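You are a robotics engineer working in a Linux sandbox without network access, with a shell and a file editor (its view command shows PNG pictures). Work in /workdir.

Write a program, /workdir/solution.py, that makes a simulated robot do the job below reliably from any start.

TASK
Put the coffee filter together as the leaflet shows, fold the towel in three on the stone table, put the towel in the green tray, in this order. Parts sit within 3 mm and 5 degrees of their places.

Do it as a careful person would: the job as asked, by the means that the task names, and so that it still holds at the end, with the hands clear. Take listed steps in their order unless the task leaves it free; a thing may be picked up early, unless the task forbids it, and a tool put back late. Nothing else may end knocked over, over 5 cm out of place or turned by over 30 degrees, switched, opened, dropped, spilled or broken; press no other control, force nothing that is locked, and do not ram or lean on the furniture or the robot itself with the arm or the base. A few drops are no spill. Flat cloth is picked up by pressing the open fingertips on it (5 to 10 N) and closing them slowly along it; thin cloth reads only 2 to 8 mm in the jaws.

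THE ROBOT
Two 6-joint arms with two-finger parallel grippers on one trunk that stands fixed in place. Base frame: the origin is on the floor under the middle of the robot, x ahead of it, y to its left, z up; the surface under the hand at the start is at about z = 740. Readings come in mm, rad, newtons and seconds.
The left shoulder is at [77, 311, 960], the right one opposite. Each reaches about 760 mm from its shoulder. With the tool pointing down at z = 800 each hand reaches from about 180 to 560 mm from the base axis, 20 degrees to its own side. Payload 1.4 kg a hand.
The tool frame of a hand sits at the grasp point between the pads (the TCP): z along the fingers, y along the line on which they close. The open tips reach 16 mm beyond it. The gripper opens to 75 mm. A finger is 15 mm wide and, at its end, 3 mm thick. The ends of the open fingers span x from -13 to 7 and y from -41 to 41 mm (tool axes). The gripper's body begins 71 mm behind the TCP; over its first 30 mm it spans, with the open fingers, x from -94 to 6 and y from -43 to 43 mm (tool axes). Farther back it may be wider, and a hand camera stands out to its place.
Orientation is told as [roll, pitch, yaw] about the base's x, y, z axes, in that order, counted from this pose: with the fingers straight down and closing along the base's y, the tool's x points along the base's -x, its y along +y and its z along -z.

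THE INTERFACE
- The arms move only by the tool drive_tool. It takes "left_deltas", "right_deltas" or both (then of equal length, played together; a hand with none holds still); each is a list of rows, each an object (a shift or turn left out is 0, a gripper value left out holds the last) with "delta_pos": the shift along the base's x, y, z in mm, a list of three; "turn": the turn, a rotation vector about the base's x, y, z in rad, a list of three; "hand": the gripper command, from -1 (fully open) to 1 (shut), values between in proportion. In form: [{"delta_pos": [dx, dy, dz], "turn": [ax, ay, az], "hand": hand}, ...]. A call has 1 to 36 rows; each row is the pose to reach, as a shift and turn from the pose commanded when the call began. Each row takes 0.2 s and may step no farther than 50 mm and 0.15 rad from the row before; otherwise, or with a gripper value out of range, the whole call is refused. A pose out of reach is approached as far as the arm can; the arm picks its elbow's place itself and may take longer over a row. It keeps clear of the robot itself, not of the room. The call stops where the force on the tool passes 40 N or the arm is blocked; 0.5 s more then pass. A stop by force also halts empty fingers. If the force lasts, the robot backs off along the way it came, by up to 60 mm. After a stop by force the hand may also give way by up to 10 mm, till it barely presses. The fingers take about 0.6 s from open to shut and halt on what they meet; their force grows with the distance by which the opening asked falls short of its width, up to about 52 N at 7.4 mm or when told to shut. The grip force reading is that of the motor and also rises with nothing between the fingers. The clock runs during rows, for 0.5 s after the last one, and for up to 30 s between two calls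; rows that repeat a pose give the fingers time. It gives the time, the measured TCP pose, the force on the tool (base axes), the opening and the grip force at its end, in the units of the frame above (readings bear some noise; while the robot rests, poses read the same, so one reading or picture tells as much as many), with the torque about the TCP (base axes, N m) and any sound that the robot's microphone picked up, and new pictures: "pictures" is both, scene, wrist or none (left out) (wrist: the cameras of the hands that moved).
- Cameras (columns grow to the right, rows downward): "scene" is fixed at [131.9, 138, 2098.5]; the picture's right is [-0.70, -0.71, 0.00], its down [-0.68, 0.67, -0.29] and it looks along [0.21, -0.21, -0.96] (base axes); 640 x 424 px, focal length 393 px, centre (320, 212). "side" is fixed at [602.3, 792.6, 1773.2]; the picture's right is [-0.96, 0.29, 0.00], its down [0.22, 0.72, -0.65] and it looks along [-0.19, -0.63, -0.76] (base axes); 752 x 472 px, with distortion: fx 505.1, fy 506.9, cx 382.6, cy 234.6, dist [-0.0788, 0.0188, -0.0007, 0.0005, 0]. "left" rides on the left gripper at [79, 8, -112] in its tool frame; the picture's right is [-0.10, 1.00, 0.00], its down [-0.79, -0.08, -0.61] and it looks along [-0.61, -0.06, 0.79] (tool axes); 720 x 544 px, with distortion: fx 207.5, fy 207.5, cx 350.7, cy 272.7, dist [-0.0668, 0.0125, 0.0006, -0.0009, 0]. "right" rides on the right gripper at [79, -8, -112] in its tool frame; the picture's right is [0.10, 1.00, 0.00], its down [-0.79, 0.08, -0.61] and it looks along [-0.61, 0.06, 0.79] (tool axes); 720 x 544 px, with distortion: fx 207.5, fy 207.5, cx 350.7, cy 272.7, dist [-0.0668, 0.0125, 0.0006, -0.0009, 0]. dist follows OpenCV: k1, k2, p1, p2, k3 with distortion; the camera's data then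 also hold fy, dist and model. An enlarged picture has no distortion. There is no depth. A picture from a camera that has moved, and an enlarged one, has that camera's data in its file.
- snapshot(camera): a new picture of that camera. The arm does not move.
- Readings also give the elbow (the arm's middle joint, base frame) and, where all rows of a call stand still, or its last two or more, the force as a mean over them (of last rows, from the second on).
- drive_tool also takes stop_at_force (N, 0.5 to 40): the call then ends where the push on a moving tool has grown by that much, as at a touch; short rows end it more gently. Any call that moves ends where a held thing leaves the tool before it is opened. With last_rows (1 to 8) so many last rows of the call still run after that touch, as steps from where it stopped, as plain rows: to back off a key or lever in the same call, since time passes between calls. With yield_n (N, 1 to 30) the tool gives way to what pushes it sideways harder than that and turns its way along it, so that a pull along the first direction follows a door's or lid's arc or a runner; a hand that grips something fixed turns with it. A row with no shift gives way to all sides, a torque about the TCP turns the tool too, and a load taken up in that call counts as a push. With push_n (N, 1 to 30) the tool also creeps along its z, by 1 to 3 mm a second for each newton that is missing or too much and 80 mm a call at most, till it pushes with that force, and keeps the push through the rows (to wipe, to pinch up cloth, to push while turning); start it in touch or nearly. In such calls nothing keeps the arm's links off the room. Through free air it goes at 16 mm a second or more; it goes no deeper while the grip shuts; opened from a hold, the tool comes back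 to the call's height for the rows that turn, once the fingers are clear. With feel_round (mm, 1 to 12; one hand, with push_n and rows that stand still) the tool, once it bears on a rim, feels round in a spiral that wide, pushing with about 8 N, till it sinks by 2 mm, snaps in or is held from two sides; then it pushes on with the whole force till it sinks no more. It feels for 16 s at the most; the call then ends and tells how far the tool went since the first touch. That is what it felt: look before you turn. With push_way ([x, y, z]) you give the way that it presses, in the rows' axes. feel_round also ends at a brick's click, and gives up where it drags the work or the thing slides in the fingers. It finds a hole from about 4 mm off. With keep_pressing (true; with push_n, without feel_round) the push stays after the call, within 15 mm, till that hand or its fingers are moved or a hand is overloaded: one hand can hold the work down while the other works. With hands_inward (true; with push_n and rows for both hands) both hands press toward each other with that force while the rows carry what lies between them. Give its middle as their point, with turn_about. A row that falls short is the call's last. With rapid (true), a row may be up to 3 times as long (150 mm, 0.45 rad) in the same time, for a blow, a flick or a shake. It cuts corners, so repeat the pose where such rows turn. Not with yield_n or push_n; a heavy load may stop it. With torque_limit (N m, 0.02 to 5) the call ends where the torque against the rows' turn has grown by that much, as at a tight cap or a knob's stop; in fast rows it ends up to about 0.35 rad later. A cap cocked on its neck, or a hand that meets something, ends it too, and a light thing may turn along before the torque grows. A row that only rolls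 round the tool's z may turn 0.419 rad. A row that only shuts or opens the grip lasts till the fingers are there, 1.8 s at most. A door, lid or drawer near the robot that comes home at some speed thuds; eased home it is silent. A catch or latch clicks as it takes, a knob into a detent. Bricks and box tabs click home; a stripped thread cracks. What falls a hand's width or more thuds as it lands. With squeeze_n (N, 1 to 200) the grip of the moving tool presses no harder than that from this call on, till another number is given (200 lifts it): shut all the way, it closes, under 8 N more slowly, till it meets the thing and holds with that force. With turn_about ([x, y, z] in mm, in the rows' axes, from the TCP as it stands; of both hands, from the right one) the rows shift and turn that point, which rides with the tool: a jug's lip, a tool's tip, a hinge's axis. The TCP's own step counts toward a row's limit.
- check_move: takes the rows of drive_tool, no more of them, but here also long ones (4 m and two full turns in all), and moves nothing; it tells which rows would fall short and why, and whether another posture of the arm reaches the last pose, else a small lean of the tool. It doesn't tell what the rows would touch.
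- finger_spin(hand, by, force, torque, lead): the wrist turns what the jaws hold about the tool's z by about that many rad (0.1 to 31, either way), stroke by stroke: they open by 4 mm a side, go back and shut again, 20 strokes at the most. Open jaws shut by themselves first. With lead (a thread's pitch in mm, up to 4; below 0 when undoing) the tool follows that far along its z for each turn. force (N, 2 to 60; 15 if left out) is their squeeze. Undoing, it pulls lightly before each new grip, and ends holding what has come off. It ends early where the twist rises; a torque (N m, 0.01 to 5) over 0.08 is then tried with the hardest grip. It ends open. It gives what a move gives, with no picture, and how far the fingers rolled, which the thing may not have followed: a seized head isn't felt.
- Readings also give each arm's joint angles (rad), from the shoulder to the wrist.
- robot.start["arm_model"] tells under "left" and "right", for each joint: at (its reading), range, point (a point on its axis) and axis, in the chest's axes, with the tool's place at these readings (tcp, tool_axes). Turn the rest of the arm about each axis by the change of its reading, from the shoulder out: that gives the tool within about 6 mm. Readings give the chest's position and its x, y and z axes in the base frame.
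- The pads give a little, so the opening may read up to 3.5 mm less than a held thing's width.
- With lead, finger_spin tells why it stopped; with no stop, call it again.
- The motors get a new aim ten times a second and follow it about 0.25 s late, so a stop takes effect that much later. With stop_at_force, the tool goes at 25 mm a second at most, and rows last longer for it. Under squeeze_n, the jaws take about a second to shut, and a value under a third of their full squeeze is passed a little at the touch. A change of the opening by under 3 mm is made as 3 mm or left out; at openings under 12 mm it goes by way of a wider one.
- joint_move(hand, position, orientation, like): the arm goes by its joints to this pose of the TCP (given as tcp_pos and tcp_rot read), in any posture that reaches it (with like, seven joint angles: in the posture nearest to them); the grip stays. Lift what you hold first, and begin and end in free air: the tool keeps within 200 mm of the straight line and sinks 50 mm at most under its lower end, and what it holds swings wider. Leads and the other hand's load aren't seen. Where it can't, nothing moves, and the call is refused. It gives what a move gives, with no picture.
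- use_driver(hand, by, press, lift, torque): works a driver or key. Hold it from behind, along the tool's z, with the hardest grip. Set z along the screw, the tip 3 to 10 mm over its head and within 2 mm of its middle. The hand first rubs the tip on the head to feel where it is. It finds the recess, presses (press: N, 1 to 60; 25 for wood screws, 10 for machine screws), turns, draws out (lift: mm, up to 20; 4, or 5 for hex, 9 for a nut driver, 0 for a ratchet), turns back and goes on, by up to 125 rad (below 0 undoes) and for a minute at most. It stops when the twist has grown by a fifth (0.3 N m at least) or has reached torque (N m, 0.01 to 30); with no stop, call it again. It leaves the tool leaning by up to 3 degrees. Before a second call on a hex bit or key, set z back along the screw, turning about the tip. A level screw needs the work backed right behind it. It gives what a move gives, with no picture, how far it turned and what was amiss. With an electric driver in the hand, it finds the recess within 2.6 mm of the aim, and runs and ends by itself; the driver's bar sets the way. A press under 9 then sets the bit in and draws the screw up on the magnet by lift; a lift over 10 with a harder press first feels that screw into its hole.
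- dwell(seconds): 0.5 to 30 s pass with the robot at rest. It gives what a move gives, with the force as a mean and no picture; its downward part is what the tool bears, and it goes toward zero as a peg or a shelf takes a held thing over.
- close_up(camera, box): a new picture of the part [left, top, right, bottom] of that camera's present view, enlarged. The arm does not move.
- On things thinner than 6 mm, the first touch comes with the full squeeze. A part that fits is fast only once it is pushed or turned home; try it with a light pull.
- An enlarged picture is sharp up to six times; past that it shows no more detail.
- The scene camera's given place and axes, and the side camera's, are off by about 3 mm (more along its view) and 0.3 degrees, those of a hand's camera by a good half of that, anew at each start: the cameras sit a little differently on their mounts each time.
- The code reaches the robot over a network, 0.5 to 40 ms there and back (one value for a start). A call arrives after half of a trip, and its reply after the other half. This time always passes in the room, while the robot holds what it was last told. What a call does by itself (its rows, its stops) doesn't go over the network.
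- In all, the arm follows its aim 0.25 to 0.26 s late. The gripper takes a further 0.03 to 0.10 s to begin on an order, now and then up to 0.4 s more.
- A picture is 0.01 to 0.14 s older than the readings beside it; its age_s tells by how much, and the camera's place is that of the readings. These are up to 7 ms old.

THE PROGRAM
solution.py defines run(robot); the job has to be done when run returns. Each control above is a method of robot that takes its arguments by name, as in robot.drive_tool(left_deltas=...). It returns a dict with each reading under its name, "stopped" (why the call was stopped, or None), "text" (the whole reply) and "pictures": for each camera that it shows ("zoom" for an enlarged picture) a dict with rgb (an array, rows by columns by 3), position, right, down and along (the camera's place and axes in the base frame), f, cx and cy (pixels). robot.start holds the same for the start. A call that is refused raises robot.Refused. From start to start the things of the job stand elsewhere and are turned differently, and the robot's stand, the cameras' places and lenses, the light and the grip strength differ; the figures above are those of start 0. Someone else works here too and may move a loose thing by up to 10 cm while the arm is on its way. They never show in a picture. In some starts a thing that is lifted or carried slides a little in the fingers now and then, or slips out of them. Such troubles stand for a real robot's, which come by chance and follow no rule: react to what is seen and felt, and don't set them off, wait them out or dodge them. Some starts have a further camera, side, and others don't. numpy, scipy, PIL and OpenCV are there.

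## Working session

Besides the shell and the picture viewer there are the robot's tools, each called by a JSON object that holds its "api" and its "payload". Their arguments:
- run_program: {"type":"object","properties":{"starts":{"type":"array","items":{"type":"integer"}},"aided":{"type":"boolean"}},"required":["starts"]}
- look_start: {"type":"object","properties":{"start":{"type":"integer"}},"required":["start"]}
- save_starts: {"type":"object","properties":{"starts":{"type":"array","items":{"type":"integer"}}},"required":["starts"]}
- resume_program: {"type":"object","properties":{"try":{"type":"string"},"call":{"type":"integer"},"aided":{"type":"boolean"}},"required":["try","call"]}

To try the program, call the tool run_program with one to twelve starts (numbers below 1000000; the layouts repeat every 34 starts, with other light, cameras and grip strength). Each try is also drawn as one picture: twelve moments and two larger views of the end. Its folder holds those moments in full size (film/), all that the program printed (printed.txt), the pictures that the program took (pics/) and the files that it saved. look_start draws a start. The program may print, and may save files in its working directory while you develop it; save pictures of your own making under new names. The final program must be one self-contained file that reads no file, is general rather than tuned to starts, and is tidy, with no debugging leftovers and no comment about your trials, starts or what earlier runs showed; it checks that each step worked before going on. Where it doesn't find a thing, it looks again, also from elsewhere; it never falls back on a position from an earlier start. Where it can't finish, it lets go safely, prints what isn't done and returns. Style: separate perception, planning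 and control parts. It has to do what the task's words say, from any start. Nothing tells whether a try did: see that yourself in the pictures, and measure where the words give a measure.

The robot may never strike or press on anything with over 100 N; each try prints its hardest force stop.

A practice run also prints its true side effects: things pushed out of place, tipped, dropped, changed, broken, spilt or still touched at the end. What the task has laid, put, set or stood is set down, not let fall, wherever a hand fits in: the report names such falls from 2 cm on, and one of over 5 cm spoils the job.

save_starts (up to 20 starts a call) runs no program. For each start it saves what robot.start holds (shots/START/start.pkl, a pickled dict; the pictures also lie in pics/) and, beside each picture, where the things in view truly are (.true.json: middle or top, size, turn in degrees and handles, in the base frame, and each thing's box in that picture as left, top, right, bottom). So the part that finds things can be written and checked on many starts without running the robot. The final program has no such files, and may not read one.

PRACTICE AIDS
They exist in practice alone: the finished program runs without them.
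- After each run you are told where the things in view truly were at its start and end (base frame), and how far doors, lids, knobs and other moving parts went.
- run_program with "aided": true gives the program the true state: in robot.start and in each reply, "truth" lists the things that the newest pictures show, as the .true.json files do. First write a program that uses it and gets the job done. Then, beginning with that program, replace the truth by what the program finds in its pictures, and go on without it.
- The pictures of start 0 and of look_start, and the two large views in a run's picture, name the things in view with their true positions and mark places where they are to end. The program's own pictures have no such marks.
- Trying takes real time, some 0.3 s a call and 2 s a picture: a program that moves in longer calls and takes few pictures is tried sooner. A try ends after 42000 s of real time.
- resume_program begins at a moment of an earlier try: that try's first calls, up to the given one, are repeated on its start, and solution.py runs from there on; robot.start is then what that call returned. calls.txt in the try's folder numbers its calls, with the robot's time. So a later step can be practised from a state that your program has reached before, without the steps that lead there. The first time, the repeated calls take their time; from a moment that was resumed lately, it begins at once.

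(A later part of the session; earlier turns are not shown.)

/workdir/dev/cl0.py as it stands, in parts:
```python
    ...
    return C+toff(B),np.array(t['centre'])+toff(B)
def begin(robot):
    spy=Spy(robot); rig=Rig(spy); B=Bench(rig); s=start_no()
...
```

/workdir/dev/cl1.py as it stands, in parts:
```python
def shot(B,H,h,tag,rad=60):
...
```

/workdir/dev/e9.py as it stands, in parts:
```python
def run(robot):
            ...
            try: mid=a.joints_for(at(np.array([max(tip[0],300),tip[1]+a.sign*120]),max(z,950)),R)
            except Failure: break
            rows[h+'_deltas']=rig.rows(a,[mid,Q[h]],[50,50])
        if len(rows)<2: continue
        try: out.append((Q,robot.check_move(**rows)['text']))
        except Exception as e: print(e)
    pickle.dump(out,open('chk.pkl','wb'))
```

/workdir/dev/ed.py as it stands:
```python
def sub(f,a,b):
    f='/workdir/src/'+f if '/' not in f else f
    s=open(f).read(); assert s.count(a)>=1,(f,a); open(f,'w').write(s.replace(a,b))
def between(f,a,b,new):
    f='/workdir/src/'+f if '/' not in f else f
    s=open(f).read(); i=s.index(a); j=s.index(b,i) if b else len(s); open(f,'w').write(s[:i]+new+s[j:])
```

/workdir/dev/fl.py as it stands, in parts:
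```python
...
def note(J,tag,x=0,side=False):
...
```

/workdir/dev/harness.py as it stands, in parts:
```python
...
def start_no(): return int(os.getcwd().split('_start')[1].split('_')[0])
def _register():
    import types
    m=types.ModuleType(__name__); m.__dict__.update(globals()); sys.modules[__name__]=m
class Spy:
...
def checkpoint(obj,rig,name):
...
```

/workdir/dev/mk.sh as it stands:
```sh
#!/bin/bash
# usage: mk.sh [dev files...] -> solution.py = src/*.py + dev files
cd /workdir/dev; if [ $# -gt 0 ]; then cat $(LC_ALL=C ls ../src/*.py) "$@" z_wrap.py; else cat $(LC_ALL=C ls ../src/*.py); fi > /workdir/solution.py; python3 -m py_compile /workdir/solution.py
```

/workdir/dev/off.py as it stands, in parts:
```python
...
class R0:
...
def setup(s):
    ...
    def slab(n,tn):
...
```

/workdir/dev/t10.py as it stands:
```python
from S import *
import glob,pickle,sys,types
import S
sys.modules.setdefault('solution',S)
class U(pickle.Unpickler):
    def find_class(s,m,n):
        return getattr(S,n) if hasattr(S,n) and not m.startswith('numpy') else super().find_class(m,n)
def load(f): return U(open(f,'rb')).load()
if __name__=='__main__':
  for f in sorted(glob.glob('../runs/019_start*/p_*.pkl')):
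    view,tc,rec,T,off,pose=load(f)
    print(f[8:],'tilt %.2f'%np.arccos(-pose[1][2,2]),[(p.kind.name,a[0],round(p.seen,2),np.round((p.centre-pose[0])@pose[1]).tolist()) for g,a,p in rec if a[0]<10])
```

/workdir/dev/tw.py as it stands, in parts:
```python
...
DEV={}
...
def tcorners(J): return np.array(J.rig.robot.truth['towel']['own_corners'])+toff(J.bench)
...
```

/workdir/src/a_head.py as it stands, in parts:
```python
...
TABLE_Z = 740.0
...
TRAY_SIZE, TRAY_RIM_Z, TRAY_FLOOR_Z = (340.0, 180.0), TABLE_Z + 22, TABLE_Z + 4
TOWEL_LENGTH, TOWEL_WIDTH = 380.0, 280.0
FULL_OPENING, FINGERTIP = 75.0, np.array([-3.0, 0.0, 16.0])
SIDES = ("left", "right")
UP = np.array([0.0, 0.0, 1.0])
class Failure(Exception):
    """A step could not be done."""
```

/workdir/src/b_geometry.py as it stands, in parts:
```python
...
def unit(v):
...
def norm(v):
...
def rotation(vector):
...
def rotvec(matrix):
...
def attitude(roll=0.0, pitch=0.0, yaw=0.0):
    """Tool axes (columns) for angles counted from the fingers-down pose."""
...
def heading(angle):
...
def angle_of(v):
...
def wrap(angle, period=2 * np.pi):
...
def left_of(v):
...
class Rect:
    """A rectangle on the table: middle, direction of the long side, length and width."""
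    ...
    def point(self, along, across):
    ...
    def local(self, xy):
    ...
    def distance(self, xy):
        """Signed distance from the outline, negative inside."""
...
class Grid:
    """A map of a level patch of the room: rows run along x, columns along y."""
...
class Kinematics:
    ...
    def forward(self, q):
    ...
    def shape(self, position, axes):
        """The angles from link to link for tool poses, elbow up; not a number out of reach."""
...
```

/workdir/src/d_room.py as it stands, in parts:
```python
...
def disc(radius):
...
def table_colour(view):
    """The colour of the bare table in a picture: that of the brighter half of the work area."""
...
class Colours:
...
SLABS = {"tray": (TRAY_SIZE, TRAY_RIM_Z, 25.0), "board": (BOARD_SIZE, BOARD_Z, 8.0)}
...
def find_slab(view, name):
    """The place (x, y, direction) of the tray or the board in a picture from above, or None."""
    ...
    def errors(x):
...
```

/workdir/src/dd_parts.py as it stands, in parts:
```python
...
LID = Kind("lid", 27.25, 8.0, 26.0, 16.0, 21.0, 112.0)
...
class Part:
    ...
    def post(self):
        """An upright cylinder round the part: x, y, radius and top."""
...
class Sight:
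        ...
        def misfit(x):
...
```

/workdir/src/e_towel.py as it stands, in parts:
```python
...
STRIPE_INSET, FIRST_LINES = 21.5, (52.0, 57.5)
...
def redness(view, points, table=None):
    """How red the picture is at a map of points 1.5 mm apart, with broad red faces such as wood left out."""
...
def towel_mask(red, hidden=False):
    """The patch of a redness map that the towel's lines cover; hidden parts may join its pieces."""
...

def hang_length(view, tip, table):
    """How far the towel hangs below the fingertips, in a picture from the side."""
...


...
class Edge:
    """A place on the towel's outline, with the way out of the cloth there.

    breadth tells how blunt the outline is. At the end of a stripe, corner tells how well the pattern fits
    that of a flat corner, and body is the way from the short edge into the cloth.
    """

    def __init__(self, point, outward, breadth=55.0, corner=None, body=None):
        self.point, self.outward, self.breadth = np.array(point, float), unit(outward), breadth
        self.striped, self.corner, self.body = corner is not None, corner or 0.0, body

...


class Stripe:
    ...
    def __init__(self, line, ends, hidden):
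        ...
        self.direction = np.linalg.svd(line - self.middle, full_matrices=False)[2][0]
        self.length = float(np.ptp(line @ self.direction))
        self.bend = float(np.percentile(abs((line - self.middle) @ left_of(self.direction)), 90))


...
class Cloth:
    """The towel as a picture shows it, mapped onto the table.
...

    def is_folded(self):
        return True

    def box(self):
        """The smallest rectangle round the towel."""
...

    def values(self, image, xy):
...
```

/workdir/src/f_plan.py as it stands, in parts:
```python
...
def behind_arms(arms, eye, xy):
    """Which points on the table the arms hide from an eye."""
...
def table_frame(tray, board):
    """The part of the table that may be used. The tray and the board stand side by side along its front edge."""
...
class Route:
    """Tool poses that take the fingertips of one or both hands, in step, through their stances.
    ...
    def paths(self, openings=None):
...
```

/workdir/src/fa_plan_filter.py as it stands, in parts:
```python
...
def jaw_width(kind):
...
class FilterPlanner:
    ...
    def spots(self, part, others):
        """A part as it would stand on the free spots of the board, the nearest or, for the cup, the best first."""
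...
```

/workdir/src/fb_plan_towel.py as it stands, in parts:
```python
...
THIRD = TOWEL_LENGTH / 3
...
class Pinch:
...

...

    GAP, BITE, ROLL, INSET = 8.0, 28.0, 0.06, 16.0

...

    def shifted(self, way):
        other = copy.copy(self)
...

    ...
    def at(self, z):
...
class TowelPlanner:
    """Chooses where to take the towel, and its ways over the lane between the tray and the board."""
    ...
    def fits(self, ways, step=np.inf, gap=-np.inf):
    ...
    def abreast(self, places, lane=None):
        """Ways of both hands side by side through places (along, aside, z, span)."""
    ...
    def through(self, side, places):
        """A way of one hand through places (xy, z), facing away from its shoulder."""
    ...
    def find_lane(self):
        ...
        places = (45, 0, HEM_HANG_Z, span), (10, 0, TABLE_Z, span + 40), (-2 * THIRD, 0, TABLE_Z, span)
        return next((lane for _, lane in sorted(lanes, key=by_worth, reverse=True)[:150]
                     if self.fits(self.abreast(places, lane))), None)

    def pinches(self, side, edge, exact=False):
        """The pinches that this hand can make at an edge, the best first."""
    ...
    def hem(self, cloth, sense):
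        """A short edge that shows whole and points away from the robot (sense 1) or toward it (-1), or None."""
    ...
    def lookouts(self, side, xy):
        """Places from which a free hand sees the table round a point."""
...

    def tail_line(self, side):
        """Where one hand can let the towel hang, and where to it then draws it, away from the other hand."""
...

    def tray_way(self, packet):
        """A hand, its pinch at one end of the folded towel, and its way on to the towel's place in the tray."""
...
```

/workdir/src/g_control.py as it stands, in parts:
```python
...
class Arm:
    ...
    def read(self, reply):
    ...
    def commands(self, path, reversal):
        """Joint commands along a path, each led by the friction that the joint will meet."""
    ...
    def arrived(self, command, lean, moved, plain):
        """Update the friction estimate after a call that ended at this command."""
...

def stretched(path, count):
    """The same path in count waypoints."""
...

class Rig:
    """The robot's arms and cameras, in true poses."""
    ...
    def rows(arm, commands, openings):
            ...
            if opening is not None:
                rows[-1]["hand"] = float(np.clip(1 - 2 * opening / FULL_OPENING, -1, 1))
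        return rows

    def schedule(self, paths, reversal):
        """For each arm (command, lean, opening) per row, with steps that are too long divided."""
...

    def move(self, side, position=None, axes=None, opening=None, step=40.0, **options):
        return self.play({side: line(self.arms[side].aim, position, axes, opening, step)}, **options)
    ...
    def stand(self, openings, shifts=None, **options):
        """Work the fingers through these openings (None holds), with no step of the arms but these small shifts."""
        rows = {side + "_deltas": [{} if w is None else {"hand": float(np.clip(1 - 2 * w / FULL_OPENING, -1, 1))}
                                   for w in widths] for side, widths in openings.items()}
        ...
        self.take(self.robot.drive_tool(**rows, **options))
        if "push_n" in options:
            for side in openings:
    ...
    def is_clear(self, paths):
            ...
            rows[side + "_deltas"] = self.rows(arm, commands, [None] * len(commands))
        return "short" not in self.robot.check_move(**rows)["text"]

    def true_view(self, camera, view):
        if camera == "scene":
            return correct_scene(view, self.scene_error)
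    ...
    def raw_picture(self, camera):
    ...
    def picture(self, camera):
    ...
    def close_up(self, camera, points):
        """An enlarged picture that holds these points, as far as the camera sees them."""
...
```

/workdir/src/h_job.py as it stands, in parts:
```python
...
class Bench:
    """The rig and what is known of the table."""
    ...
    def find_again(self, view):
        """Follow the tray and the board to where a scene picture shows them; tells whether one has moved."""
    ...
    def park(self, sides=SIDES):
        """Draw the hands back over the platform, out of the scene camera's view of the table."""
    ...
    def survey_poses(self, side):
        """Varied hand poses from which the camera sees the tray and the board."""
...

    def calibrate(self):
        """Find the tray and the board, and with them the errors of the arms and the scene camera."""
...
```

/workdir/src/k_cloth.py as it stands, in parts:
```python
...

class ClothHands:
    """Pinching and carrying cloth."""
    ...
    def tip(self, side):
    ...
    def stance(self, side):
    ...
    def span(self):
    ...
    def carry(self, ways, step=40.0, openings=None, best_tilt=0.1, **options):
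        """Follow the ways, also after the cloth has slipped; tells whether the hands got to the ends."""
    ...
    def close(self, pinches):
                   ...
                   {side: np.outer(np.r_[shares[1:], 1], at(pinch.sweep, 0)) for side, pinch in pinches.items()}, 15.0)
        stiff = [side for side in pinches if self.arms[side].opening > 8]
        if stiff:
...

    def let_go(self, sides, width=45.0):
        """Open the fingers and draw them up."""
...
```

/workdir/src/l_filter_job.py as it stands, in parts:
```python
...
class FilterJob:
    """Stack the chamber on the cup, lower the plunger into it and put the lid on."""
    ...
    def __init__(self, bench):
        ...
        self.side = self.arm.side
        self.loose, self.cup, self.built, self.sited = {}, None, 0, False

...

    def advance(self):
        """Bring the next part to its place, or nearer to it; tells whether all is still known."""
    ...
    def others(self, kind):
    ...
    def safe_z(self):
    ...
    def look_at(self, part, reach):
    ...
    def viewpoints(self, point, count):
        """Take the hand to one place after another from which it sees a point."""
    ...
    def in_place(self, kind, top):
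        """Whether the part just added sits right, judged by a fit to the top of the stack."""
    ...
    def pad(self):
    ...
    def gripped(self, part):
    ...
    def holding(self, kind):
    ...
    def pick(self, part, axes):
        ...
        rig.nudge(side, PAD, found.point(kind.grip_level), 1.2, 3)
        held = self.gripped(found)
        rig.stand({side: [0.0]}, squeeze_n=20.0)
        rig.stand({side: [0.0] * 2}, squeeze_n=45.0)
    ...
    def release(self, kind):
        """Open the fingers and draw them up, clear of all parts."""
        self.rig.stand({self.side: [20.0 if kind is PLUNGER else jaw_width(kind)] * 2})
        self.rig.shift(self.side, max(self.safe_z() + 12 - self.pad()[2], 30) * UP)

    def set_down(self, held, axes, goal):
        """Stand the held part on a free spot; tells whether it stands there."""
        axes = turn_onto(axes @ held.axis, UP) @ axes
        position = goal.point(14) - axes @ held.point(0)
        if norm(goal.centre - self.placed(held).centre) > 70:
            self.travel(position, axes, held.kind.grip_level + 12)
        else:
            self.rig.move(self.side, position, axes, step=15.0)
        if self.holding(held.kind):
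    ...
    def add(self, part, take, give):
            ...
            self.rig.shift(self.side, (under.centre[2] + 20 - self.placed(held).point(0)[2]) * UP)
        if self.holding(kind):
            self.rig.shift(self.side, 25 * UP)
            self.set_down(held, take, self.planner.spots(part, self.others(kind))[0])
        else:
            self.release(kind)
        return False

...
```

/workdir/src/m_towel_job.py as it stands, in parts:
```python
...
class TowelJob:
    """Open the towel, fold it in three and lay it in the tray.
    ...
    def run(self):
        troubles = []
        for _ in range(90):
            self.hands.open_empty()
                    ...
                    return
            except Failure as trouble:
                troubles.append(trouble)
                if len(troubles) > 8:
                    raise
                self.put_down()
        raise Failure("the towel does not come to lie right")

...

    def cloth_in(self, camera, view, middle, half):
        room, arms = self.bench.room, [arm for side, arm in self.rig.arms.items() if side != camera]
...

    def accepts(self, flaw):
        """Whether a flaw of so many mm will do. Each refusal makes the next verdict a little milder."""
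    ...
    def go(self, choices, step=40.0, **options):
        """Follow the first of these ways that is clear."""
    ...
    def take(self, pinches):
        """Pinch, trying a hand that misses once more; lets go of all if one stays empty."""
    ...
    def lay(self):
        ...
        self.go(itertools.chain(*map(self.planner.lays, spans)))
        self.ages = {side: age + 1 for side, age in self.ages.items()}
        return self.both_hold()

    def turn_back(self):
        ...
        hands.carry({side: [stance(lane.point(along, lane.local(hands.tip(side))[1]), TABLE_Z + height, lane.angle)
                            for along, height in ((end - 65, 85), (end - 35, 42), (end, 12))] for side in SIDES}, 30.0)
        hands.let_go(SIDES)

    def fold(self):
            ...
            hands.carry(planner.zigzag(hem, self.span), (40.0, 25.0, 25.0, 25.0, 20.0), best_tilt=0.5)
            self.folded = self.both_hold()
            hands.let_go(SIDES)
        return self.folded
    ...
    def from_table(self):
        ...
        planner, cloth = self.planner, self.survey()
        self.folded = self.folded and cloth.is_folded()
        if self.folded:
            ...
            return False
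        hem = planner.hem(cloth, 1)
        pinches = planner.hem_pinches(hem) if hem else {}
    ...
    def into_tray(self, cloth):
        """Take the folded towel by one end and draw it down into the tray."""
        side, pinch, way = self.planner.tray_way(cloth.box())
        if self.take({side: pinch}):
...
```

```bash
cd /workdir/dev; cp -r ../src ../src_032; cat > /tmp/p.py <<'EOF'
from ed import *
# ---- control: rows are divided anew before each call; refusals become failures
between('g_control.py','    def schedule(self, paths, reversal):','    def move(self, side, position=None','''    def divided(self, plans):
        """Each arm's rows (command, lean, opening), with the steps that are too long divided."""
        plans = {side: [(self.arms[side].joints + self.arms[side].lead, None, None)] + plan
                 for side, plan in plans.items()}
        sizes = []
        for side, plan in plans.items():
            poses = [self.arms[side].kinematics.forward(entry[0]) for entry in plan]
            sizes.append([max(norm(p1 - p0) / 49, norm(rotvec(r1 @ r0.T)) / 0.147)
                          for (p0, r0), (p1, r1) in zip(poses, poses[1:])])
        parts = [1 if size < 1 else int(np.ceil(1.2 * size)) for size in np.max(sizes, axis=0)]
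        return {side: [(a[0] + (b[0] - a[0]) * (k + 1) / n, b[1], b[2])
                       for a, b, n in zip(plan, plan[1:], parts) for k in range(n)] for side, plan in plans.items()}

    def play(self, paths, reversal=1.0, **options):
        """Move the hands together along paths of equal length; tells whether they got to the ends."""
        plans = {side: [(*entry, point[2]) for entry, point in zip(self.arms[side].commands(path, reversal), path)]
                 for side, path in paths.items()}
        whole = True
        while whole and any(plans.values()):
            plans = self.divided(plans)
            count = max(map(len, plans.values()))
            size = int(np.ceil(count / np.ceil(count / 36)))
            whole = self.play_rows({side: plan[:size] for side, plan in plans.items()}, options)
            plans = {side: plan[size:] for side, plan in plans.items()}
        for side, path in paths.items():
            self.arms[side].aim = path[-1][:2] if whole else self.arms[side].pose
        return whole

    def play_rows(self, plans, options):
        before, whole = {side: self.arms[side].joints for side in plans}, True
        self.drive({side: self.rows(self.arms[side], [row[0] for row in plan], [row[2] for row in plan])
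                    for side, plan in plans.items()}, options)
        for side, plan in plans.items():
            arm = self.arms[side]
            short = self.cut_short or norm(arm.kinematics.forward(plan[-1][0])[0] - arm.read_pose[0]) > 25
            command, lean, _ = min(plan, key=lambda row: norm(row[0] - arm.joints)) if short else plan[-1]
            arm.arrived(command, lean, abs(arm.joints - before[side]) > 0.003, not short)
            whole &= not short
        return whole

    def drive(self, rows, options):
        try:
            self.take(self.robot.drive_tool(**{side + "_deltas": rows[side] for side in rows}, **options))
        except self.robot.Refused as refusal:
            raise Failure(f"a move was refused ({refusal})") from refusal

''')
between('g_control.py','        rows = {side + "_deltas": [{} if w is None','        if "push_n" in options:','''        rows = {side: [{} if w is None else {"hand": grip_command(w)} for w in widths]
                for side, widths in openings.items()}
        for side in shifts or ():
            for row, shift in zip(rows[side], shifts[side]):
                row["delta_pos"] = shift.tolist()
        self.drive(rows, options)
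''')
sub('g_control.py','rows[-1]["hand"] = float(np.clip(1 - 2 * opening / FULL_OPENING, -1, 1))','rows[-1]["hand"] = grip_command(opening)')
between('g_control.py','def stretched(path, count):','class Rig:','''def grip_command(opening):
    return float(np.clip(1 - 2 * opening / FULL_OPENING, -1, 1))


''')
sub('g_control.py','''        return "short" not in self.robot.check_move(**rows)["text"]''','''        try:
            return "short" not in self.robot.check_move(**rows)["text"]
        except self.robot.Refused:
            return False''')

# ---- perception
sub('e_towel.py','''def hang_length(''','''def find_towel(view, middle, table, ignore):
    """The middle and the radius of the towel in a picture that may blur its lines, or None."""
    points = Grid(middle, 520, 1.5).points()
    points = points[towel_mask(1.8 * redness(view, at(points, TABLE_Z + 2), table) * ~ignore(points))]
    if len(points) < 1500:
        return None
    middle, radius = cv2.minEnclosingCircle(points.astype(np.float32))
    return np.array(middle), radius


def hang_length(''')
sub('e_towel.py','''    that of a flat corner, and body is the way from the short edge into the cloth.
    """

    def __init__(self, point, outward, breadth=55.0, corner=None, body=None):
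        self.point, self.outward, self.breadth = np.array(point, float), unit(outward), breadth
''','''    that of a flat corner, and body is the way from the short edge into the cloth.
    """

    def __init__(self, point, outward, breadth=55.0, corner=None, body=None, layers=1):
        self.point, self.outward, self.breadth, self.layers = np.array(point, float), unit(outward), breadth, layers
''')
between('e_towel.py','    def is_folded(self):','    def box(self):','''    def is_whole(self):
        """Whether all of the outline is in view."""
        return not (cv2.dilate(self.mask.astype(np.uint8), disc(6)) & self.hidden).any()

    def fold_flaw(self):
        """By how many mm the outline and the upper stripe miss those of the towel folded in three."""
        if not self.stripes:
            return np.inf
        box, stripe = self.box(), max(self.stripes, key=lambda stripe: stripe.length)
        ends = abs(box.local(stripe.middle + np.outer(stripe.span, stripe.direction)))
        return max(abs(box.length - TOWEL_WIDTH) - 6, abs(box.width - THIRD) - 2, box.width - self.area / box.length - 10,
                   np.linalg.norm(ends - [box.length / 2 - 6, box.width / 2 - STRIPE_INSET], axis=1).max() - 6)

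''')
sub('e_towel.py','''        self.length = float(np.ptp(line @ self.direction))
''','''        self.span = np.sort((line - self.middle) @ self.direction)[[0, -1]]
        self.length = float(np.ptp(self.span))
''')

# ---- planning
between('fb_plan_towel.py','    GAP, BITE, ROLL, INSET','    def shifted(self, way):','''    GAP, BITE, INSET = 8.0, 28.0, 16.0

    def __init__(self, edge, yaw):
        self.edge, self.yaw = edge, yaw
        jaws = left_of(heading(yaw))
        if abs(edge.outward @ jaws) < 0.6:
            self.width, self.roll, self.sweep, self.xy = 62.0, 0.0, np.zeros(2), edge.point - 28 * edge.outward
        else:
            outer, thick = np.sign(edge.outward @ jaws), edge.layers > 1
            bite = self.BITE if edge.flat else 36.0 if thick else 40.0
            self.width, self.roll = self.GAP + bite, -outer * (0.22 if thick else 0.06)
            self.sweep = -outer * jaws * self.width / 2 * (edge.flat or thick)
            self.xy = edge.point - outer * jaws * (bite - self.GAP) / 2
            if edge.flat:
                self.xy = self.xy - edge.body * (STRIPE_INSET - self.INSET)

''')
between('fb_plan_towel.py','    def tray_way(self, packet):',None,'''    def tray_ways(self, pinch):
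        """Ways that hang the folded towel up by a pinch at its end and draw it down into the tray."""
        tray, outward = self.room.tray, pinch.edge.outward
        last, top = TOWEL_WIDTH / 2 - 22, TRAY_FLOOR_Z + TOWEL_WIDTH
        leans = np.sign(pinch.roll) * np.array([(0.25, 0.25), (0.5, 0.25), (0.25, 0), (0.5, 0), (0, 0), (0, -0.25)])
        for (high, low), draw in itertools.product(leans, (tray.along, -tray.along)):
            yaw = pinch.yaw + wrap(angle_of(draw) - angle_of(outward))
            yield [stance(pinch.xy - 25 * outward, TABLE_Z + 70, pinch.yaw, pinch.roll),
                   stance(pinch.xy - 70 * outward, top + 25, pinch.yaw, high)] + [
                stance(tray.middle + along * draw, z, yaw, roll) for along, z, roll in (
                    (-145, top + 25, high), (-145, top - 20, high), (-105, top - 55, high),
                    (last - 25, TRAY_FLOOR_Z + 45, low), (last, TRAY_FLOOR_Z + 14, low))]

    def into_tray(self, packet):
        """A hand, its pinch at one end of the folded towel, and the way into the tray that tilts the hand least."""
        choices = []
        for side, end in itertools.product(SIDES, (1, -1)):
            edge = Edge(packet.point(end * packet.length / 2, 0), end * packet.along, layers=3)
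            for pinch in self.pinches(side, edge, True):
                for rank, way in enumerate(self.tray_ways(pinch)):
                    route = Route(self.room, self.arms, {side: [pinch.at(TABLE_Z)] + way}, np.inf)
                    if route.lack <= 0:
                        tilts = route.tilts[side]
                        choices.append((abs(tilts - tilts[0]).max() + tilts[0] + rank / 80, side, pinch, way))
        for _, side, pinch, way in sorted(choices, key=by_worth):
            if self.fits({side: pinch.way() + way}, 60.0):
                return side, pinch, way
        raise Failure("no hand can take the towel to the tray")
''')
sub('fb_plan_towel.py','''    def tail_line(self, side):''','''    def asides(self, side):
        """Places over the robot's stand where a hand is swung outward, farther out of the scene camera's view."""
        arm = self.arms[side]
        return (self.through(side, [(arm.kinematics.base + 135 * heading(arm.sign * swing), TABLE_Z + 280)])
                for swing in (1.4, 1.1, 0.8, 0.25))

    def tail_line(self, side):''')

# ---- cloth control
sub('k_cloth.py','''stiff = [side for side in pinches if self.arms[side].opening > 8]''','''stiff = [side for side, pinch in pinches.items() if self.arms[side].opening > 8 or pinch.edge.layers > 1]''')
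sub('k_cloth.py','''    def let_go(self, sides, width=45.0):''','''    def smooth_out(self):
        """Loosen both grips and wipe outward over the edges, so that the pinched cloth unrolls."""
        apart = np.r_[unit((self.tip("left") - self.tip("right"))[:2]), 0, 0, 0]
        self.rig.stand({side: [14.0] * 2 for side in SIDES})
        self.carry({side: [self.stance(side) * [1, 1, 0, 1, 1] + arm.sign * out * apart + [0, 0, TABLE_Z + height, 0, 0]
                           for out, height in ((4, WIPE), (36, WIPE), (44, 30))] for side, arm in self.arms.items()}, 12.0)
        self.let_go(SIDES)

    def let_go(self, sides, width=45.0):''')
sub('k_cloth.py','class ClothHands:','WIPE = 8\n\n\nclass ClothHands:')

# ---- towel job
between('m_towel_job.py','    def cloth_in(self, camera, view, middle, half):','    def accepts(self, flaw):','''    def off_limits(self, xy):
        room = self.bench.room
        return (room.table.distance(xy) > 40) | (room.board.distance(xy) < 4)

    def look(self, camera, middle, half):
        """The cloth round a place, in an enlarged picture."""
        view = self.rig.close_up(camera, at(middle + half * heading(np.arange(16) * np.pi / 8), TABLE_Z))
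        arms = [arm for side, arm in self.rig.arms.items() if side != camera]
        return Cloth(view, middle, half, self.bench.table_colours[camera], self.off_limits,
                     lambda xy: behind_arms(arms, view.position, xy))

    def overviews(self):
        """Pictures of the table: from the scene camera with the hands parked, then from each hand."""
        self.bench.park()
        view = self.rig.picture("scene")
        if self.bench.find_again(view):
            self.planner = TowelPlanner(self.bench.room, self.rig)
        yield "scene", view
        for side in SIDES:
            self.go(self.planner.lookouts(side, self.planner.lane.point(-THIRD, 0)), 45.0, best_tilt=0.35)
            yield side, self.rig.picture(side)
            self.bench.park([side])

    def survey(self):
        """The whole towel, wherever it lies."""
        for camera, view in self.overviews():
            place = find_towel(view, self.bench.table.middle, self.bench.table_colours[camera], self.off_limits)
            cloth = place and self.look(camera, place[0], place[1] + 65)
            if cloth and cloth.tips:
                if camera == "scene" and not cloth.is_whole():
                    side = min(SIDES, key=lambda side: norm(self.hands.tip(side)[:2] - cloth.middle))
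                    self.go(self.planner.asides(side), best_tilt=0.35)
                    cloth = self.look(camera, place[0], place[1] + 100)
                    self.bench.park()
                return cloth
        raise Failure("the towel is not to be seen")

''')
sub('m_towel_job.py','''        self.ages = {side: age + 1 for side, age in self.ages.items()}
''','''        self.ages = {side: 0 if self.span > TOWEL_LENGTH + 10 else age + 1 for side, age in self.ages.items()}
''')
sub('m_towel_job.py','''(end, 12))] for side in SIDES}, 30.0)
        hands.let_go(SIDES)''','''(end, 12))] for side in SIDES}, 30.0)
        hands.smooth_out()''')
sub('m_towel_job.py','''            self.folded = self.both_hold()
            hands.let_go(SIDES)''','''            self.folded = self.both_hold()
            hands.smooth_out()''')
between('m_towel_job.py','        self.folded = self.folded and cloth.is_folded()','        hem = planner.hem(cloth, 1)','''        self.folded = self.folded and self.accepts(cloth.fold_flaw() - 12)
        if self.folded:
            return self.bench.slab("tray").distance(cloth.points).max() < 4 or self.into_tray(cloth)
''')
between('m_towel_job.py','        side, pinch, way = self.planner.tray_way(cloth.box())',None,'''        side, pinch, way = self.planner.into_tray(cloth.box())
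        if self.take({side: pinch}):
            self.hands.carry({side: way}, 25.0)
            self.hands.let_go([side], 32.0)
''')
EOF
PYTHONPATH=. python3 /tmp/p.py; grep -n "stretched\|schedule" ../src/*.py *.py | head
cat > t35.py <<'EOF'
from t10 import *
from off import setup
bad=0
for s in range(34):
    T,rig,B,sc=setup(s); room=B.room; ig=lambda xy:(room.table.distance(xy)>40)|(room.board.distance(xy)<4)
    t=time.time(); p=find_towel(sc,B.table.middle,table_colour(sc),ig); C=np.array(T['towel']['own_corners'])[:,:2] if 'towel' in T else None
    print(s,None if p is None else (int(p[1]),int(norm(p[0]-T['towel']['centre'][:2])),int(np.linalg.norm(C-p[0],axis=1).max()-p[1])),end=' | ')
print(time.time()-t)
for d in sorted(glob.glob('../runs/03[12]_start*')):
    B=load(d+'/ck_cal.pkl')[0]; room=B.room; ig=lambda xy:(room.table.distance(xy)>40)|(room.board.distance(xy)<4); out=[]
    T=pickle.load(open(d+'/cal.pkl','rb')) if 0 else load(d+'/cal.pkl')
    v=B.rig.true_view('scene',T[0]); p=find_towel(v,B.table.middle,B.table_colours['scene'],ig); t=load(d+'/ck_cal.pkl')[2]['towel']; C=np.array(t['own_corners'])[:,:2]
    print(d[8:],None if p is None else (int(p[1]),int(norm(p[0]-t['centre'][:2])),int(np.linalg.norm(C-p[0],axis=1).max()-p[1])),end=' | ')
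EOF
python3 t35.py
```

```text
0 (90, 7, 18) | 1 (82, 36, 21) | 2 (122, 44, 0) | 3 (110, 8, 3) | 4 (108, 19, 10) | 5 (77, 44, 120) | 6 (123, 25, 15) | 7 (108, 27, 7) | 8 (106, 13, 0) | 9 (112, 7, 18) | 10 (87, 30, 57) | 11 (92, 40, 54) | 12 (119, 44, 14) | 13 (74, 59, 106) | 14 (81, 62, 75) | 15 (90, 48, 72) | 16 (123, 14, 0) | 17 (86, 25, 55) | 18 (49, 82, 144) | 19 (101, 8, -7) | 20 (114, 15, 1) | 21 (126, 30, 8) | 22 (82, 31, 7) | 23 (128, 17, -10) | 24 (115, 5, -7) | 25 (109, 23, 15) | 26 (120, 29, -4) | 27 (83, 43, 41) | 28 (124, 14, 1) | 29 (124, 9, 8) | 30 (121, 2, 3) | 31 (120, 19, 5) | 32 (85, 5, 7) | 33 (86, 36, 38) | 0.19535374641418457
031_start1 (111, 10, 3) | 031_start10 (117, 19, 5) | 031_start17 (112, 1, 6) | 031_start18 (112, 13, 9) | 031_start19 (112, 3, -13) | 031_start20 (114, 5, 7) | 031_start21 (127, 24, 7) | 031_start23 (126, 13, -14) | 031_start26 (121, 27, -3) | 031_start27 (112, 26, -15) | 031_start3 (110, 12, 7) | 031_start9 (112, 8, 26) | 032_start22 (109, 7, -7) | 032_start24 (115, 1, -10) | 032_start25 (109, 22, 16) | 032_start28 (123, 12, 3) | 032_start29 (124, 13, 12) | 032_start30 (121, 9, 0) | 032_start31 (121, 13, 7) | 032_start33 (115, 2, -19) | 032_start34 (105, 15, -6) | 032_start36 (121, 38, -2) | 032_start39 (129, 26, 9) | 032_start41 (102, 16, 0) | 
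```

```bash
cd /workdir/dev; cat > /tmp/p.py <<'EOF'
from ed import *
sub('e_towel.py','''        return not (cv2.dilate(self.mask.astype(np.uint8), disc(6)) & self.hidden).any()''','''        unseen = np.pad(self.hidden[1:-1, 1:-1], 1, constant_values=True)
        return not (cv2.dilate(self.mask.astype(np.uint8), disc(6)) & unseen).any()''')
sub('m_towel_job.py','self.look(camera, place[0], place[1] + 65)','self.look(camera, place[0], max(place[1], 110) + 65)')
sub('m_towel_job.py','cloth = self.look(camera, place[0], place[1] + 100)','cloth = self.look(camera, cloth.middle, 260.0)')
EOF
PYTHONPATH=. python3 /tmp/p.py
cat > t36.py <<'EOF'
from t10 import *
def true_err(C):
    best=None
    for m in (1,-1):
        I=np.array([(0,140*m),(0,-140*m),(THIRD,-140*m),(THIRD,140*m)],float); I-=I.mean(0); X=C[:,:2]-C[:,:2].mean(0)
        a=np.arctan2(np.sum(I[:,0]*X[:,1]-I[:,1]*X[:,0]),np.sum(I*X)); e=np.linalg.norm(I@rotation([0,0,a])[:2,:2].T-X,axis=1)
        if best is None or e.max()<best.max(): best=e
    return best
if __name__=='__main__':
  for f in sorted(sum((glob.glob('../runs/%s_start*/look_*.pkl'%r) for r in sys.argv[1:]),[])):
    v,t,slabs,toff,origin,count,tc,lane,tag=load(f)
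    if not (tag=='survF' or tag=='surv' and f[8:11] in ('033','034','035','036','037')): continue
    C=np.array(t['own_corners'])+toff; z=lambda xy:np.zeros(xy.shape[:-1],bool); c=Cloth(v,np.array(t['centre'][:2]),240.,tc,z,z); b=c.box(); tray=Rect(slabs['tray'][:2],slabs['tray'][2],*TRAY_SIZE)
    print(f[8:-4].replace('_start',' ').replace('/look_',' #'),'flaw %3.0f'%c.fold_flaw(),'true',true_err(C).astype(int),'%d x %d short %d'%(b.length,b.width,b.width-c.area/b.length),[(int(s.length),int(s.bend)) for s in c.stripes],'out %d'%tray.distance(c.points).max())
EOF
python3 t36.py 032 033 034 035 036 037
```

```text
032 22 #375 flaw   7 true [ 9  2  8 14] 283 x 129 short 10 [(264, 1)] out 374
032 22 #388 flaw  30 true [23 23 19 22] 270 x 138 short 25 [(263, 4)] out -5
032 24 #400 flaw   2 true [11  5 11  8] 287 x 128 short 12 [(272, 2)] out 393
032 24 #413 flaw 124 true [59 10  6 64] 281 x 141 short 18 [(126, 1), (107, 1)] out -1
032 25 #415 flaw  13 true [12 19 10  4] 295 x 130 short 15 [(262, 7)] out 428
032 25 #428 flaw  15 true [34 17  4 51] 288 x 143 short 24 [(275, 4)] out 47
032 25 #513 flaw  18 true [ 7 12 13 12] 288 x 131 short 10 [(261, 3)] out 422
032 25 #526 flaw   8 true [ 5 23 15 14] 284 x 136 short 17 [(276, 2)] out -14
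032 28 #461 flaw  13 true [ 6 16 10 23] 286 x 129 short 10 [(260, 2)] out 359
032 28 #473 flaw  46 true [ 76 117  42 167] 307 x 157 short 54 [(265, 2), (119, 1)] out 58
032 28 #490 flaw  53 true [113 189  16 149] 301 x 165 short 62 [(266, 3), (29, 0)] out 0
032 28 #494 flaw  53 true [113 189  16 149] 300 x 165 short 63 [(266, 3), (28, 0)] out 0
032 29 #518 flaw  10 true [10  5  6  3] 286 x 130 short 10 [(260, 3)] out 399
032 30 #352 flaw  94 true [29 24 11  6] 289 x 135 short 25 [(174, 1)] out 396
032 30 #366 flaw  22 true [19 29 31 33] 276 x 150 short 26 [(261, 3)] out -7
032 33 #432 flaw  17 true [15 22  0 16] 287 x 136 short 16 [(233, 3)] out 348
032 33 #446 flaw 116 true [106  45 188  52] 310 x 205 short 74 [(125, 1), (48, 0)] out 89
032 34 #339 flaw  22 true [ 1  3 16 20] 286 x 133 short 11 [(241, 10)] out 448
032 34 #352 flaw 152 true [ 82 164  78 103] 405 x 181 short 74 [(205, 1), (205, 3)] out 82
032 34 #367 flaw 177 true [ 78 159  67 118] 390 x 175 short 68 [(206, 3), (181, 9)] out 84
032 41 #433 flaw  18 true [33 34  7 26] 286 x 143 short 23 [(231, 7)] out 361
032 41 #445 flaw 112 true [107  55 176  86] 301 x 185 short 70 [(128, 0), (65, 0), (52, 0)] out 77
032 41 #559 flaw  26 true [15  5 23 37] 287 x 130 short 10 [(224, 7)] out 349
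033 28 #462 flaw  13 true [ 6 16 10 23] 286 x 129 short 10 [(260, 2)] out 359
033 28 #485 flaw  12 true [26 23  8  8] 287 x 140 short 21 [(282, 1)] out -8
034 28 #462 flaw  13 true [ 6 16 10 23] 286 x 129 short 9 [(260, 2)] out 359
034 28 #487 flaw   7 true [10 10  6 23] 286 x 133 short 17 [(279, 2)] out -9
035 28 #462 flaw  13 true [ 6 16 10 23] 286 x 129 short 9 [(260, 2)] out 359
035 28 #486 flaw  10 true [13 16  2 24] 288 x 132 short 20 [(283, 1)] out -4
036 34 #340 flaw  22 true [ 1  3 16 20] 287 x 133 short 11 [(241, 10)] out 448
036 34 #364 flaw   9 true [28 34  8 42] 280 x 138 short 19 [(278, 2)] out -11
037 41 #434 flaw  18 true [33 34  7 26] 286 x 143 short 23 [(231, 7)] out 361
037 41 #458 flaw 118 true [32 79 94 77] 283 x 132 short 16 [(119, 4)] out -17
```

```bash
cd /workdir/dev; cat fl.py | head -40; cat > /tmp/p.py <<'EOF'
from ed import *
sub('m_towel_job.py','self.folded and self.accepts(cloth.fold_flaw() - 12)','self.folded and cloth.fold_flaw() < 34')
between('h_job.py','    def calibrate(self):',None,'''    def find_slabs(self, scene):
        """Where the tray and the board roughly are: in a scene picture, or else as the hands see them."""
        self.slabs = {name: find_slab(scene, name) for name in SLABS}
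        for side, arm in self.rig.arms.items():
            lost = [name for name in SLABS if self.slabs[name] is None]
            if lost:
                self.rig.move(side, at(arm.kinematics.base + [300, 0], 1080), attitude(0.0, -0.4, 0.0), step=46.0)
                view = self.rig.picture(side)
                self.slabs.update({name: find_slab(view, name) for name in lost})
                self.park([side])
        if any(place is None for place in self.slabs.values()):
            raise Failure("the tray or the board is not to be seen")

    def hand_shots(self, side):
        """Pictures from a hand's camera, each with the side, the joint readings and the friction's lean."""
        arm, shots = self.rig.arms[side], []
        for pose in self.survey_poses(side):
            self.rig.move(side, *pose, step=46.0)
            shots.append((self.rig.raw_picture(side), side, arm.joints, arm.lean))
        self.table_colours[side] = np.median([table_colour(shot[0]) for shot in shots], axis=0)
        self.park([side])
        return shots

    def calibrate(self):
        """Find the tray and the board, and with them the errors of the arms and the scene camera."""
        rig = self.rig
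        self.park()
        for _ in range(3):
            scene = rig.raw_picture("scene")
            self.table_colours["scene"] = table_colour(scene)
            self.find_slabs(scene)
            errors, rig.scene_error, self.slabs, misfit = calibrate(
                {side: arm.kinematics for side, arm in rig.arms.items()}, [scene],
                self.hand_shots("left") + self.hand_shots("right"), self.slabs)
            if all(len(gaps) > 30 and np.median(gaps) < 1.5 for gaps in misfit.values()):
                break
        else:
            raise Failure("the cameras do not agree on where things are")
        for side, arm in rig.arms.items():
            arm.errors = errors[side]
            arm.aim = arm.pose
        self.table = table_frame(self.slab("tray"), self.slab("board"))
''')
between('l_filter_job.py','        self.loose, self.cup, self.built, self.sited','    def advance(self):','''        self.loose, self.cup, self.built, self.sited, self.carried = {}, None, 0, False, None

    def run(self):
        troubles = 0
        for _ in range(16):
            try:
                if not self.loose:
                    self.survey()
                if self.built < 4 and not self.advance():
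                    self.loose = {}
            except Failure:
                self.put_down()
                self.loose, troubles = {}, troubles + 1
                if troubles > 2:
                    raise
            if self.built == 4:
                self.bench.posts = [self.top().post()]
                return
        raise Failure(f"the {self.ORDER[self.built].name} does not go into its place")

    def confirm(self):
        """See that the stack still stands whole, and put its lid back if that has come off."""
        top = self.top()
        if not any(self.in_place(LID, self.look_at(top, 9.0)) for _ in self.viewpoints(top.centre, 3)):
            self.loose, self.built = {}, 3
            self.run()

''')
sub('l_filter_job.py','''        held = self.gripped(found)
        rig.stand({side: [0.0]}, squeeze_n=20.0)''','''        held, self.carried = self.gripped(found), kind
        rig.stand({side: [0.0]}, squeeze_n=20.0)''')
sub('l_filter_job.py','''else jaw_width(kind)] * 2})
        self.rig.shift(self.side, max(self.safe_z() + 12 - self.pad()[2], 30) * UP)
''','''else jaw_width(kind)] * 2})
        self.carried = None
        self.rig.shift(self.side, max(self.safe_z() + 12 - self.pad()[2], 30) * UP)

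    def put_down(self):
        """Lower what the hand still holds till it stands on something, and let go."""
        if self.carried:
            if self.holding(self.carried):
                self.rig.shift(self.side, (TABLE_Z + self.carried.grip_level - self.pad()[2]) * UP, stop_at_force=10.0)
            self.release(self.carried)
''')
sub('l_filter_job.py','''        if self.holding(kind):
            self.rig.shift(self.side, 25 * UP)
            self.set_down(held, take, self.planner.spots(part, self.others(kind))[0])
        else:
            self.release(kind)
        return False''','''        spots = self.planner.spots(part, self.others(kind))
        if self.holding(kind) and spots:
            self.rig.shift(self.side, 25 * UP)
            self.set_down(held, take, spots[0])
        self.put_down()
        return False''')
sub('m_towel_job.py','''        troubles = []
        for _ in range(90):''','''        troubles = 0
        for _ in range(120):''')
sub('m_towel_job.py','''            except Failure as trouble:
                troubles.append(trouble)
                if len(troubles) > 8:
                    raise
                self.put_down()
''','''            except Failure:
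                self.put_down()
                troubles += 1
                if troubles > 12:
                    raise
        self.put_down()
''')
sub('fb_plan_towel.py','''        return next((lane for _, lane in sorted(lanes, key=by_worth, reverse=True)[:150]
                     if self.fits(self.abreast(places, lane))), None)''','''        for _, lane in sorted(lanes, key=by_worth, reverse=True)[:150]:
            if self.fits(self.abreast(places, lane)):
                return lane
        raise Failure("there is no free place on the table that both hands reach")''')
open('/workdir/src/n_run.py','w').write('''

# ======================================================================== the whole job

def run(robot):
    bench = Bench(Rig(robot))
    to_do = ["put the coffee filter together", "fold the towel and put it in the tray"]
    try:
        bench.calibrate()
        coffee_filter = FilterJob(bench)
        coffee_filter.run()
        to_do.pop(0)
        TowelJob(bench).run()
        to_do = ["keep the coffee filter together"]
        coffee_filter.confirm()
        to_do = []
    except Failure as failure:
        print(f"Not done: {'; '.join(to_do)}. Reason: {failure}.")
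    try:
        bench.park()
    except Failure as failure:
        print(f"The hands could not be drawn back: {failure}.")
''')
# ---- dev hooks
between('./cl0.py','def begin(robot):',None,'''_calibrate=calibrate
def calibrate(k,scenes,shots,places):
    r=_calibrate(k,scenes,shots,places); print('CAL',{c:(len(v),round(float(np.median(v)),2)) for c,v in r[3].items()},*[np.degrees(e.values[:6]) for e in r[0].values()])
    pickle.dump((scenes[0],shots,Spy.me.truth),open('cal.pkl','wb')); return r
''')
sub('./harness.py','        _register()\n        s.r=robot','        _register(); Spy.me=s\n        s.r=robot')
between('./tw.py','def is_folded(self):',None,'''def true_err(C):
    best=None
    for m in (1,-1):
        I=np.array([(0,140*m),(0,-140*m),(THIRD,-140*m),(THIRD,140*m)],float); I-=I.mean(0); X=C[:,:2]-C[:,:2].mean(0)
        a=np.arctan2(np.sum(I[:,0]*X[:,1]-I[:,1]*X[:,0]),np.sum(I*X)); e=np.linalg.norm(I@rotation([0,0,a])[:2,:2].T-X,axis=1)
        if best is None or e.max()<best.max(): best=e
    return best
_flaw=Cloth.fold_flaw
def dev_flaw(self):
    J=DEV['J']; f=_flaw(self); b=self.box(); C=tcorners(J); t=J.bench.slab('tray')
    print('PACKET #%d t%d flaw %.0f true'%(J.rig.robot.n,J.rig.robot.t,f),true_err(C).astype(int),'hems %d %d'%(norm(C[0]-C[1]),norm(C[2]-C[3])),'%d x %d'%(b.length,b.width),'out %d'%t.distance(self.points).max(),'at',t.local(b.middle).astype(int),'z',int(C[:,2].max()-740)); return f
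Cloth.fold_flaw=dev_flaw
_so=ClothHands.smooth_out
def dev_so(self):
    J=DEV['J']; C=tcorners(J); op=[self.arms[h].opening for h in SIDES]; sp=self.span(); _so(self); self.rig.picture('scene'); D=tcorners(J); i=min((0,2),key=lambda i:norm(D[i]+D[i+1]-self.tip('left')-self.tip('right')))
    print('WIPE #%d'%self.rig.robot.n,sys._getframe(1).f_code.co_name,op,'span %d hem before %d after %d z'%(sp,norm(C[i]-C[i+1]),norm(D[i]-D[i+1])),(D[i:i+2,2]-740).astype(int))
ClothHands.smooth_out=dev_so
''')
open('e20.py','w').write('''_FI,_TI,_job=FilterJob.__init__,TowelJob.__init__,run
def dev_fi(self,B): checkpoint(B,B.rig,'cal'); _FI(self,B); FD['J']=self
def dev_ti(self,B):
    note(FD['J'],'END'); B.park(); checkpoint(B,B.rig,'filter'); DEV['limit']=B.rig.robot.t+LIMIT; DEV['t0']=B.rig.robot.t; DEV['J']=self; _TI(self,B)
FilterJob.__init__,TowelJob.__init__=dev_fi,dev_ti
_fpd=FilterJob.put_down
def dev_fpd(self):
    if sys.exc_info()[1]: print('FILTERFAIL',sys.exc_info()[1])
    _fpd(self)
FilterJob.put_down=dev_fpd
LIMIT=600
def run(robot):
    global WIPE
    WIPE=(7,10)[start_no()%2]
    spy=Spy(robot); _job(spy); print('DONE t%d towel %d'%(spy.t,spy.t-DEV.get('t0',0)))
''')
EOF
PYTHONPATH=. python3 /tmp/p.py; ./mk.sh harness.py cl0.py cl1.py fl.py tw.py e20.py; python3 undefined.py; grep -h '^CAL' ../runs/0[23]*/log.txt | grep -o "([0-9]*, [0-9.]*)" | tr -d '(,)' | sort -n | sed -n '1,3p'; grep -h '^CAL' ../runs/0[23]*/log.txt | grep -o "([0-9]*, [0-9.]*)" | tr -d '(,)' | sort -k2 -n | tail -3
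```

```text
TN={'cup':'plain filter cup','chamber':'pierced filter chamber','plunger':'filter plunger','lid':'filter lid'}
_track=Sight.track; FD={'ims':{},'J':None}
def track(self,guess,*a,**kw):
    p=_track(self,guess,*a,**kw); J=FD['J']; spy=J.rig.robot; n=spy.n; view=self.view
    if n not in FD['ims']: FD['ims']={n:np.clip(view.rgb*1.4,0,255).astype(np.uint8),'k':0}; FD['rec']=[]
    im=FD['ims'][n]; k=FD['ims']['k']; FD['ims']['k']+=1
    for q,col in ((guess,(255,255,0)),(p,(0,255,0) if p.seen>.3 else (255,0,0))):
        R=turn_onto(UP,q.axis)
        for u in view.project(q.centre+at(heading(np.arange(0,6.28,.2))*q.kind.radius,0)@R.T): cv2.circle(im,(int(u[0]),int(u[1])),2,col,-1)
    cv2.putText(im,'%d #%d %s %.2f t%.1f'%(start_no(),n,p.kind.name,p.seen,np.degrees(p.tilt)),(5,58+28*k),0,.9,(255,255,255),2); cv2.imwrite('p_%03d.jpg'%n,im[...,::-1])
    t=spy.truth.get(TN[p.kind.name]); e=p.point(p.kind.height/2)-t['centre']-toff(J.bench) if t else None
    if p.seen>.25 or a[0]<10: print('TRACK #%d'%n,p.kind.name,'seen %.2f'%p.seen,'moved',p.centre-guess.centre,'tilt %.1f/%s'%(np.degrees(p.tilt),t and t['tilt']),'err',e)
    FD['rec'].append((guess,a,p))
    if FD.get('save'): pickle.dump((view,J.bench.table_colours[J.side],FD['rec'],dict(spy.truth),toff(J.bench),J.arm.pose),open('p_%03d.pkl'%n,'wb'))
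    return p
Sight.track=track
def note(J,tag,x=0,side=False):
    T=J.rig.robot.truth
    if not T: return
    c=np.array(T[TN['cup']]['centre']); 
    if side: side_view(J.rig.robot,c+[0,0,60],70); cv2.imwrite('s_%03d.png'%J.rig.robot.n,J.rig.robot.last['pictures']['zoom']['rgb'][...,::-1])
    else: J.rig.robot.snapshot(camera=J.side)
    c=np.array(T[TN['cup']]['centre'])
    print('NOTE #%d'%J.rig.robot.n,tag,np.round(x,1),{n[:3]:((np.array(T[TN[n]]['centre'])-c).astype(int).tolist(),T[TN[n]]['tilt']) for n in TN if n!='cup' and TN[n] in T and norm((np.array(T[TN[n]]['centre'])-c)[:2])<30},'cup',c,T[TN['cup']]['tilt'])
def logged(cls,name):
    f=getattr(cls,name)
    def g(s,*a,**k):
        r=f(s,*a,**k); print('STEP',name,[getattr(getattr(x,'kind',x),'name','') for x in a[:1]],r if isinstance(r,(bool,np.bool_)) else '','built',s.built,[k.name for k in s.loose]); return r
    setattr(cls,name,g)
for _n in ('survey','add','relocate','leave','in_place'): logged(FilterJob,_n)
_knob=Sight.shows_knob
def shows_knob(self,p):
    r=_knob(self,p); n=FD['J'].rig.robot.n; pickle.dump((self.view,FD['J'].bench.table_colours[FD['J'].side],p),open('k_%03d.pkl'%n,'wb')); print('STEP knob',r); return r
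Sight.shows_knob=shows_knob
for _n in ('slip_on','lower_into'):
    def _w(f,n=_n):
        def g(J,*a):
            h,u=f(J,*a)
            note(J,n,-99 if h is None or u is None else (J.placed(h).point(0)-u.point(h.kind.seat-u.kind.seat))); return h,u
        return g
name draw_cloth 2588
name begin 2656
attrs {'ModuleType': 2483, 'mid': 2518, 'snapshot': 2559, 'dwell': 1459, 'drive_tool': 1515, 'co_name': 2587, 'format_exc': 2667, 'check_move': 1585, 'f_code': 2587, 'extract_tb': 2634}
133 0.15
133 0.16
161 0.28
693 0.8
669 0.81
759 0.81Traceback (most recent call last):
  File "/tmp/p.py", line 151, in <module>
    between('./tw.py','def is_folded(self):',None,'''def true_err(C):
    ~~~~~~~^^^^^^^^^^^^^^^^^^^^^^^^^^^^^^^^^^^^^^^^^^^^^^^^^^^^^^^^^^
        best=None
        ^^^^^^^^^
    ...<14 lines>...
    ClothHands.smooth_out=dev_so
    ^^^^^^^^^^^^^^^^^^^^^^^^^^^^
    ''')
    ^^^^
  File "/workdir/dev/ed.py", line 6, in between
    s=open(f).read(); i=s.index(a); j=s.index(b,i) if b else len(s); open(f,'w').write(s[:i]+new+s[j:])
                        ~~~~~~~^^^
ValueError: substring not found
```

```bash
cd /workdir/dev; tail -3 tw.py; python3 - <<'EOF'
s=open('/tmp/p.py').read(); s=s[s.index("between('./tw.py','def is_folded"):].replace("between('./tw.py','def is_folded(self):',None,","open('tw.py','a').write(")
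exec(s)
EOF
./mk.sh harness.py cl0.py cl1.py fl.py tw.py e20.py; python3 undefined.py; tail -12 fl.py
```

```text
            return f(J)
        return dev_g
    setattr(TowelJob,_n,_w(getattr(TowelJob,_n)))
name draw_cloth 2588
attrs {'ModuleType': 2483, 'co_name': 2666, 'mid': 2518, 'snapshot': 2559, 'f_code': 2666, 'dwell': 1459, 'drive_tool': 1515, 'format_exc': 2688, 'check_move': 1585, 'extract_tb': 2634}
for _n in ('survey','add','relocate','leave','in_place'): logged(FilterJob,_n)
_knob=Sight.shows_knob
def shows_knob(self,p):
    r=_knob(self,p); n=FD['J'].rig.robot.n; pickle.dump((self.view,FD['J'].bench.table_colours[FD['J'].side],p),open('k_%03d.pkl'%n,'wb')); print('STEP knob',r); return r
Sight.shows_knob=shows_knob
for _n in ('slip_on','lower_into'):
    def _w(f,n=_n):
        def g(J,*a):
            h,u=f(J,*a)
            note(J,n,-99 if h is None or u is None else (J.placed(h).point(0)-u.point(h.kind.seat-u.kind.seat))); return h,u
        return g
    setattr(FilterJob,_n,_w(getattr(FilterJob,_n)))
```

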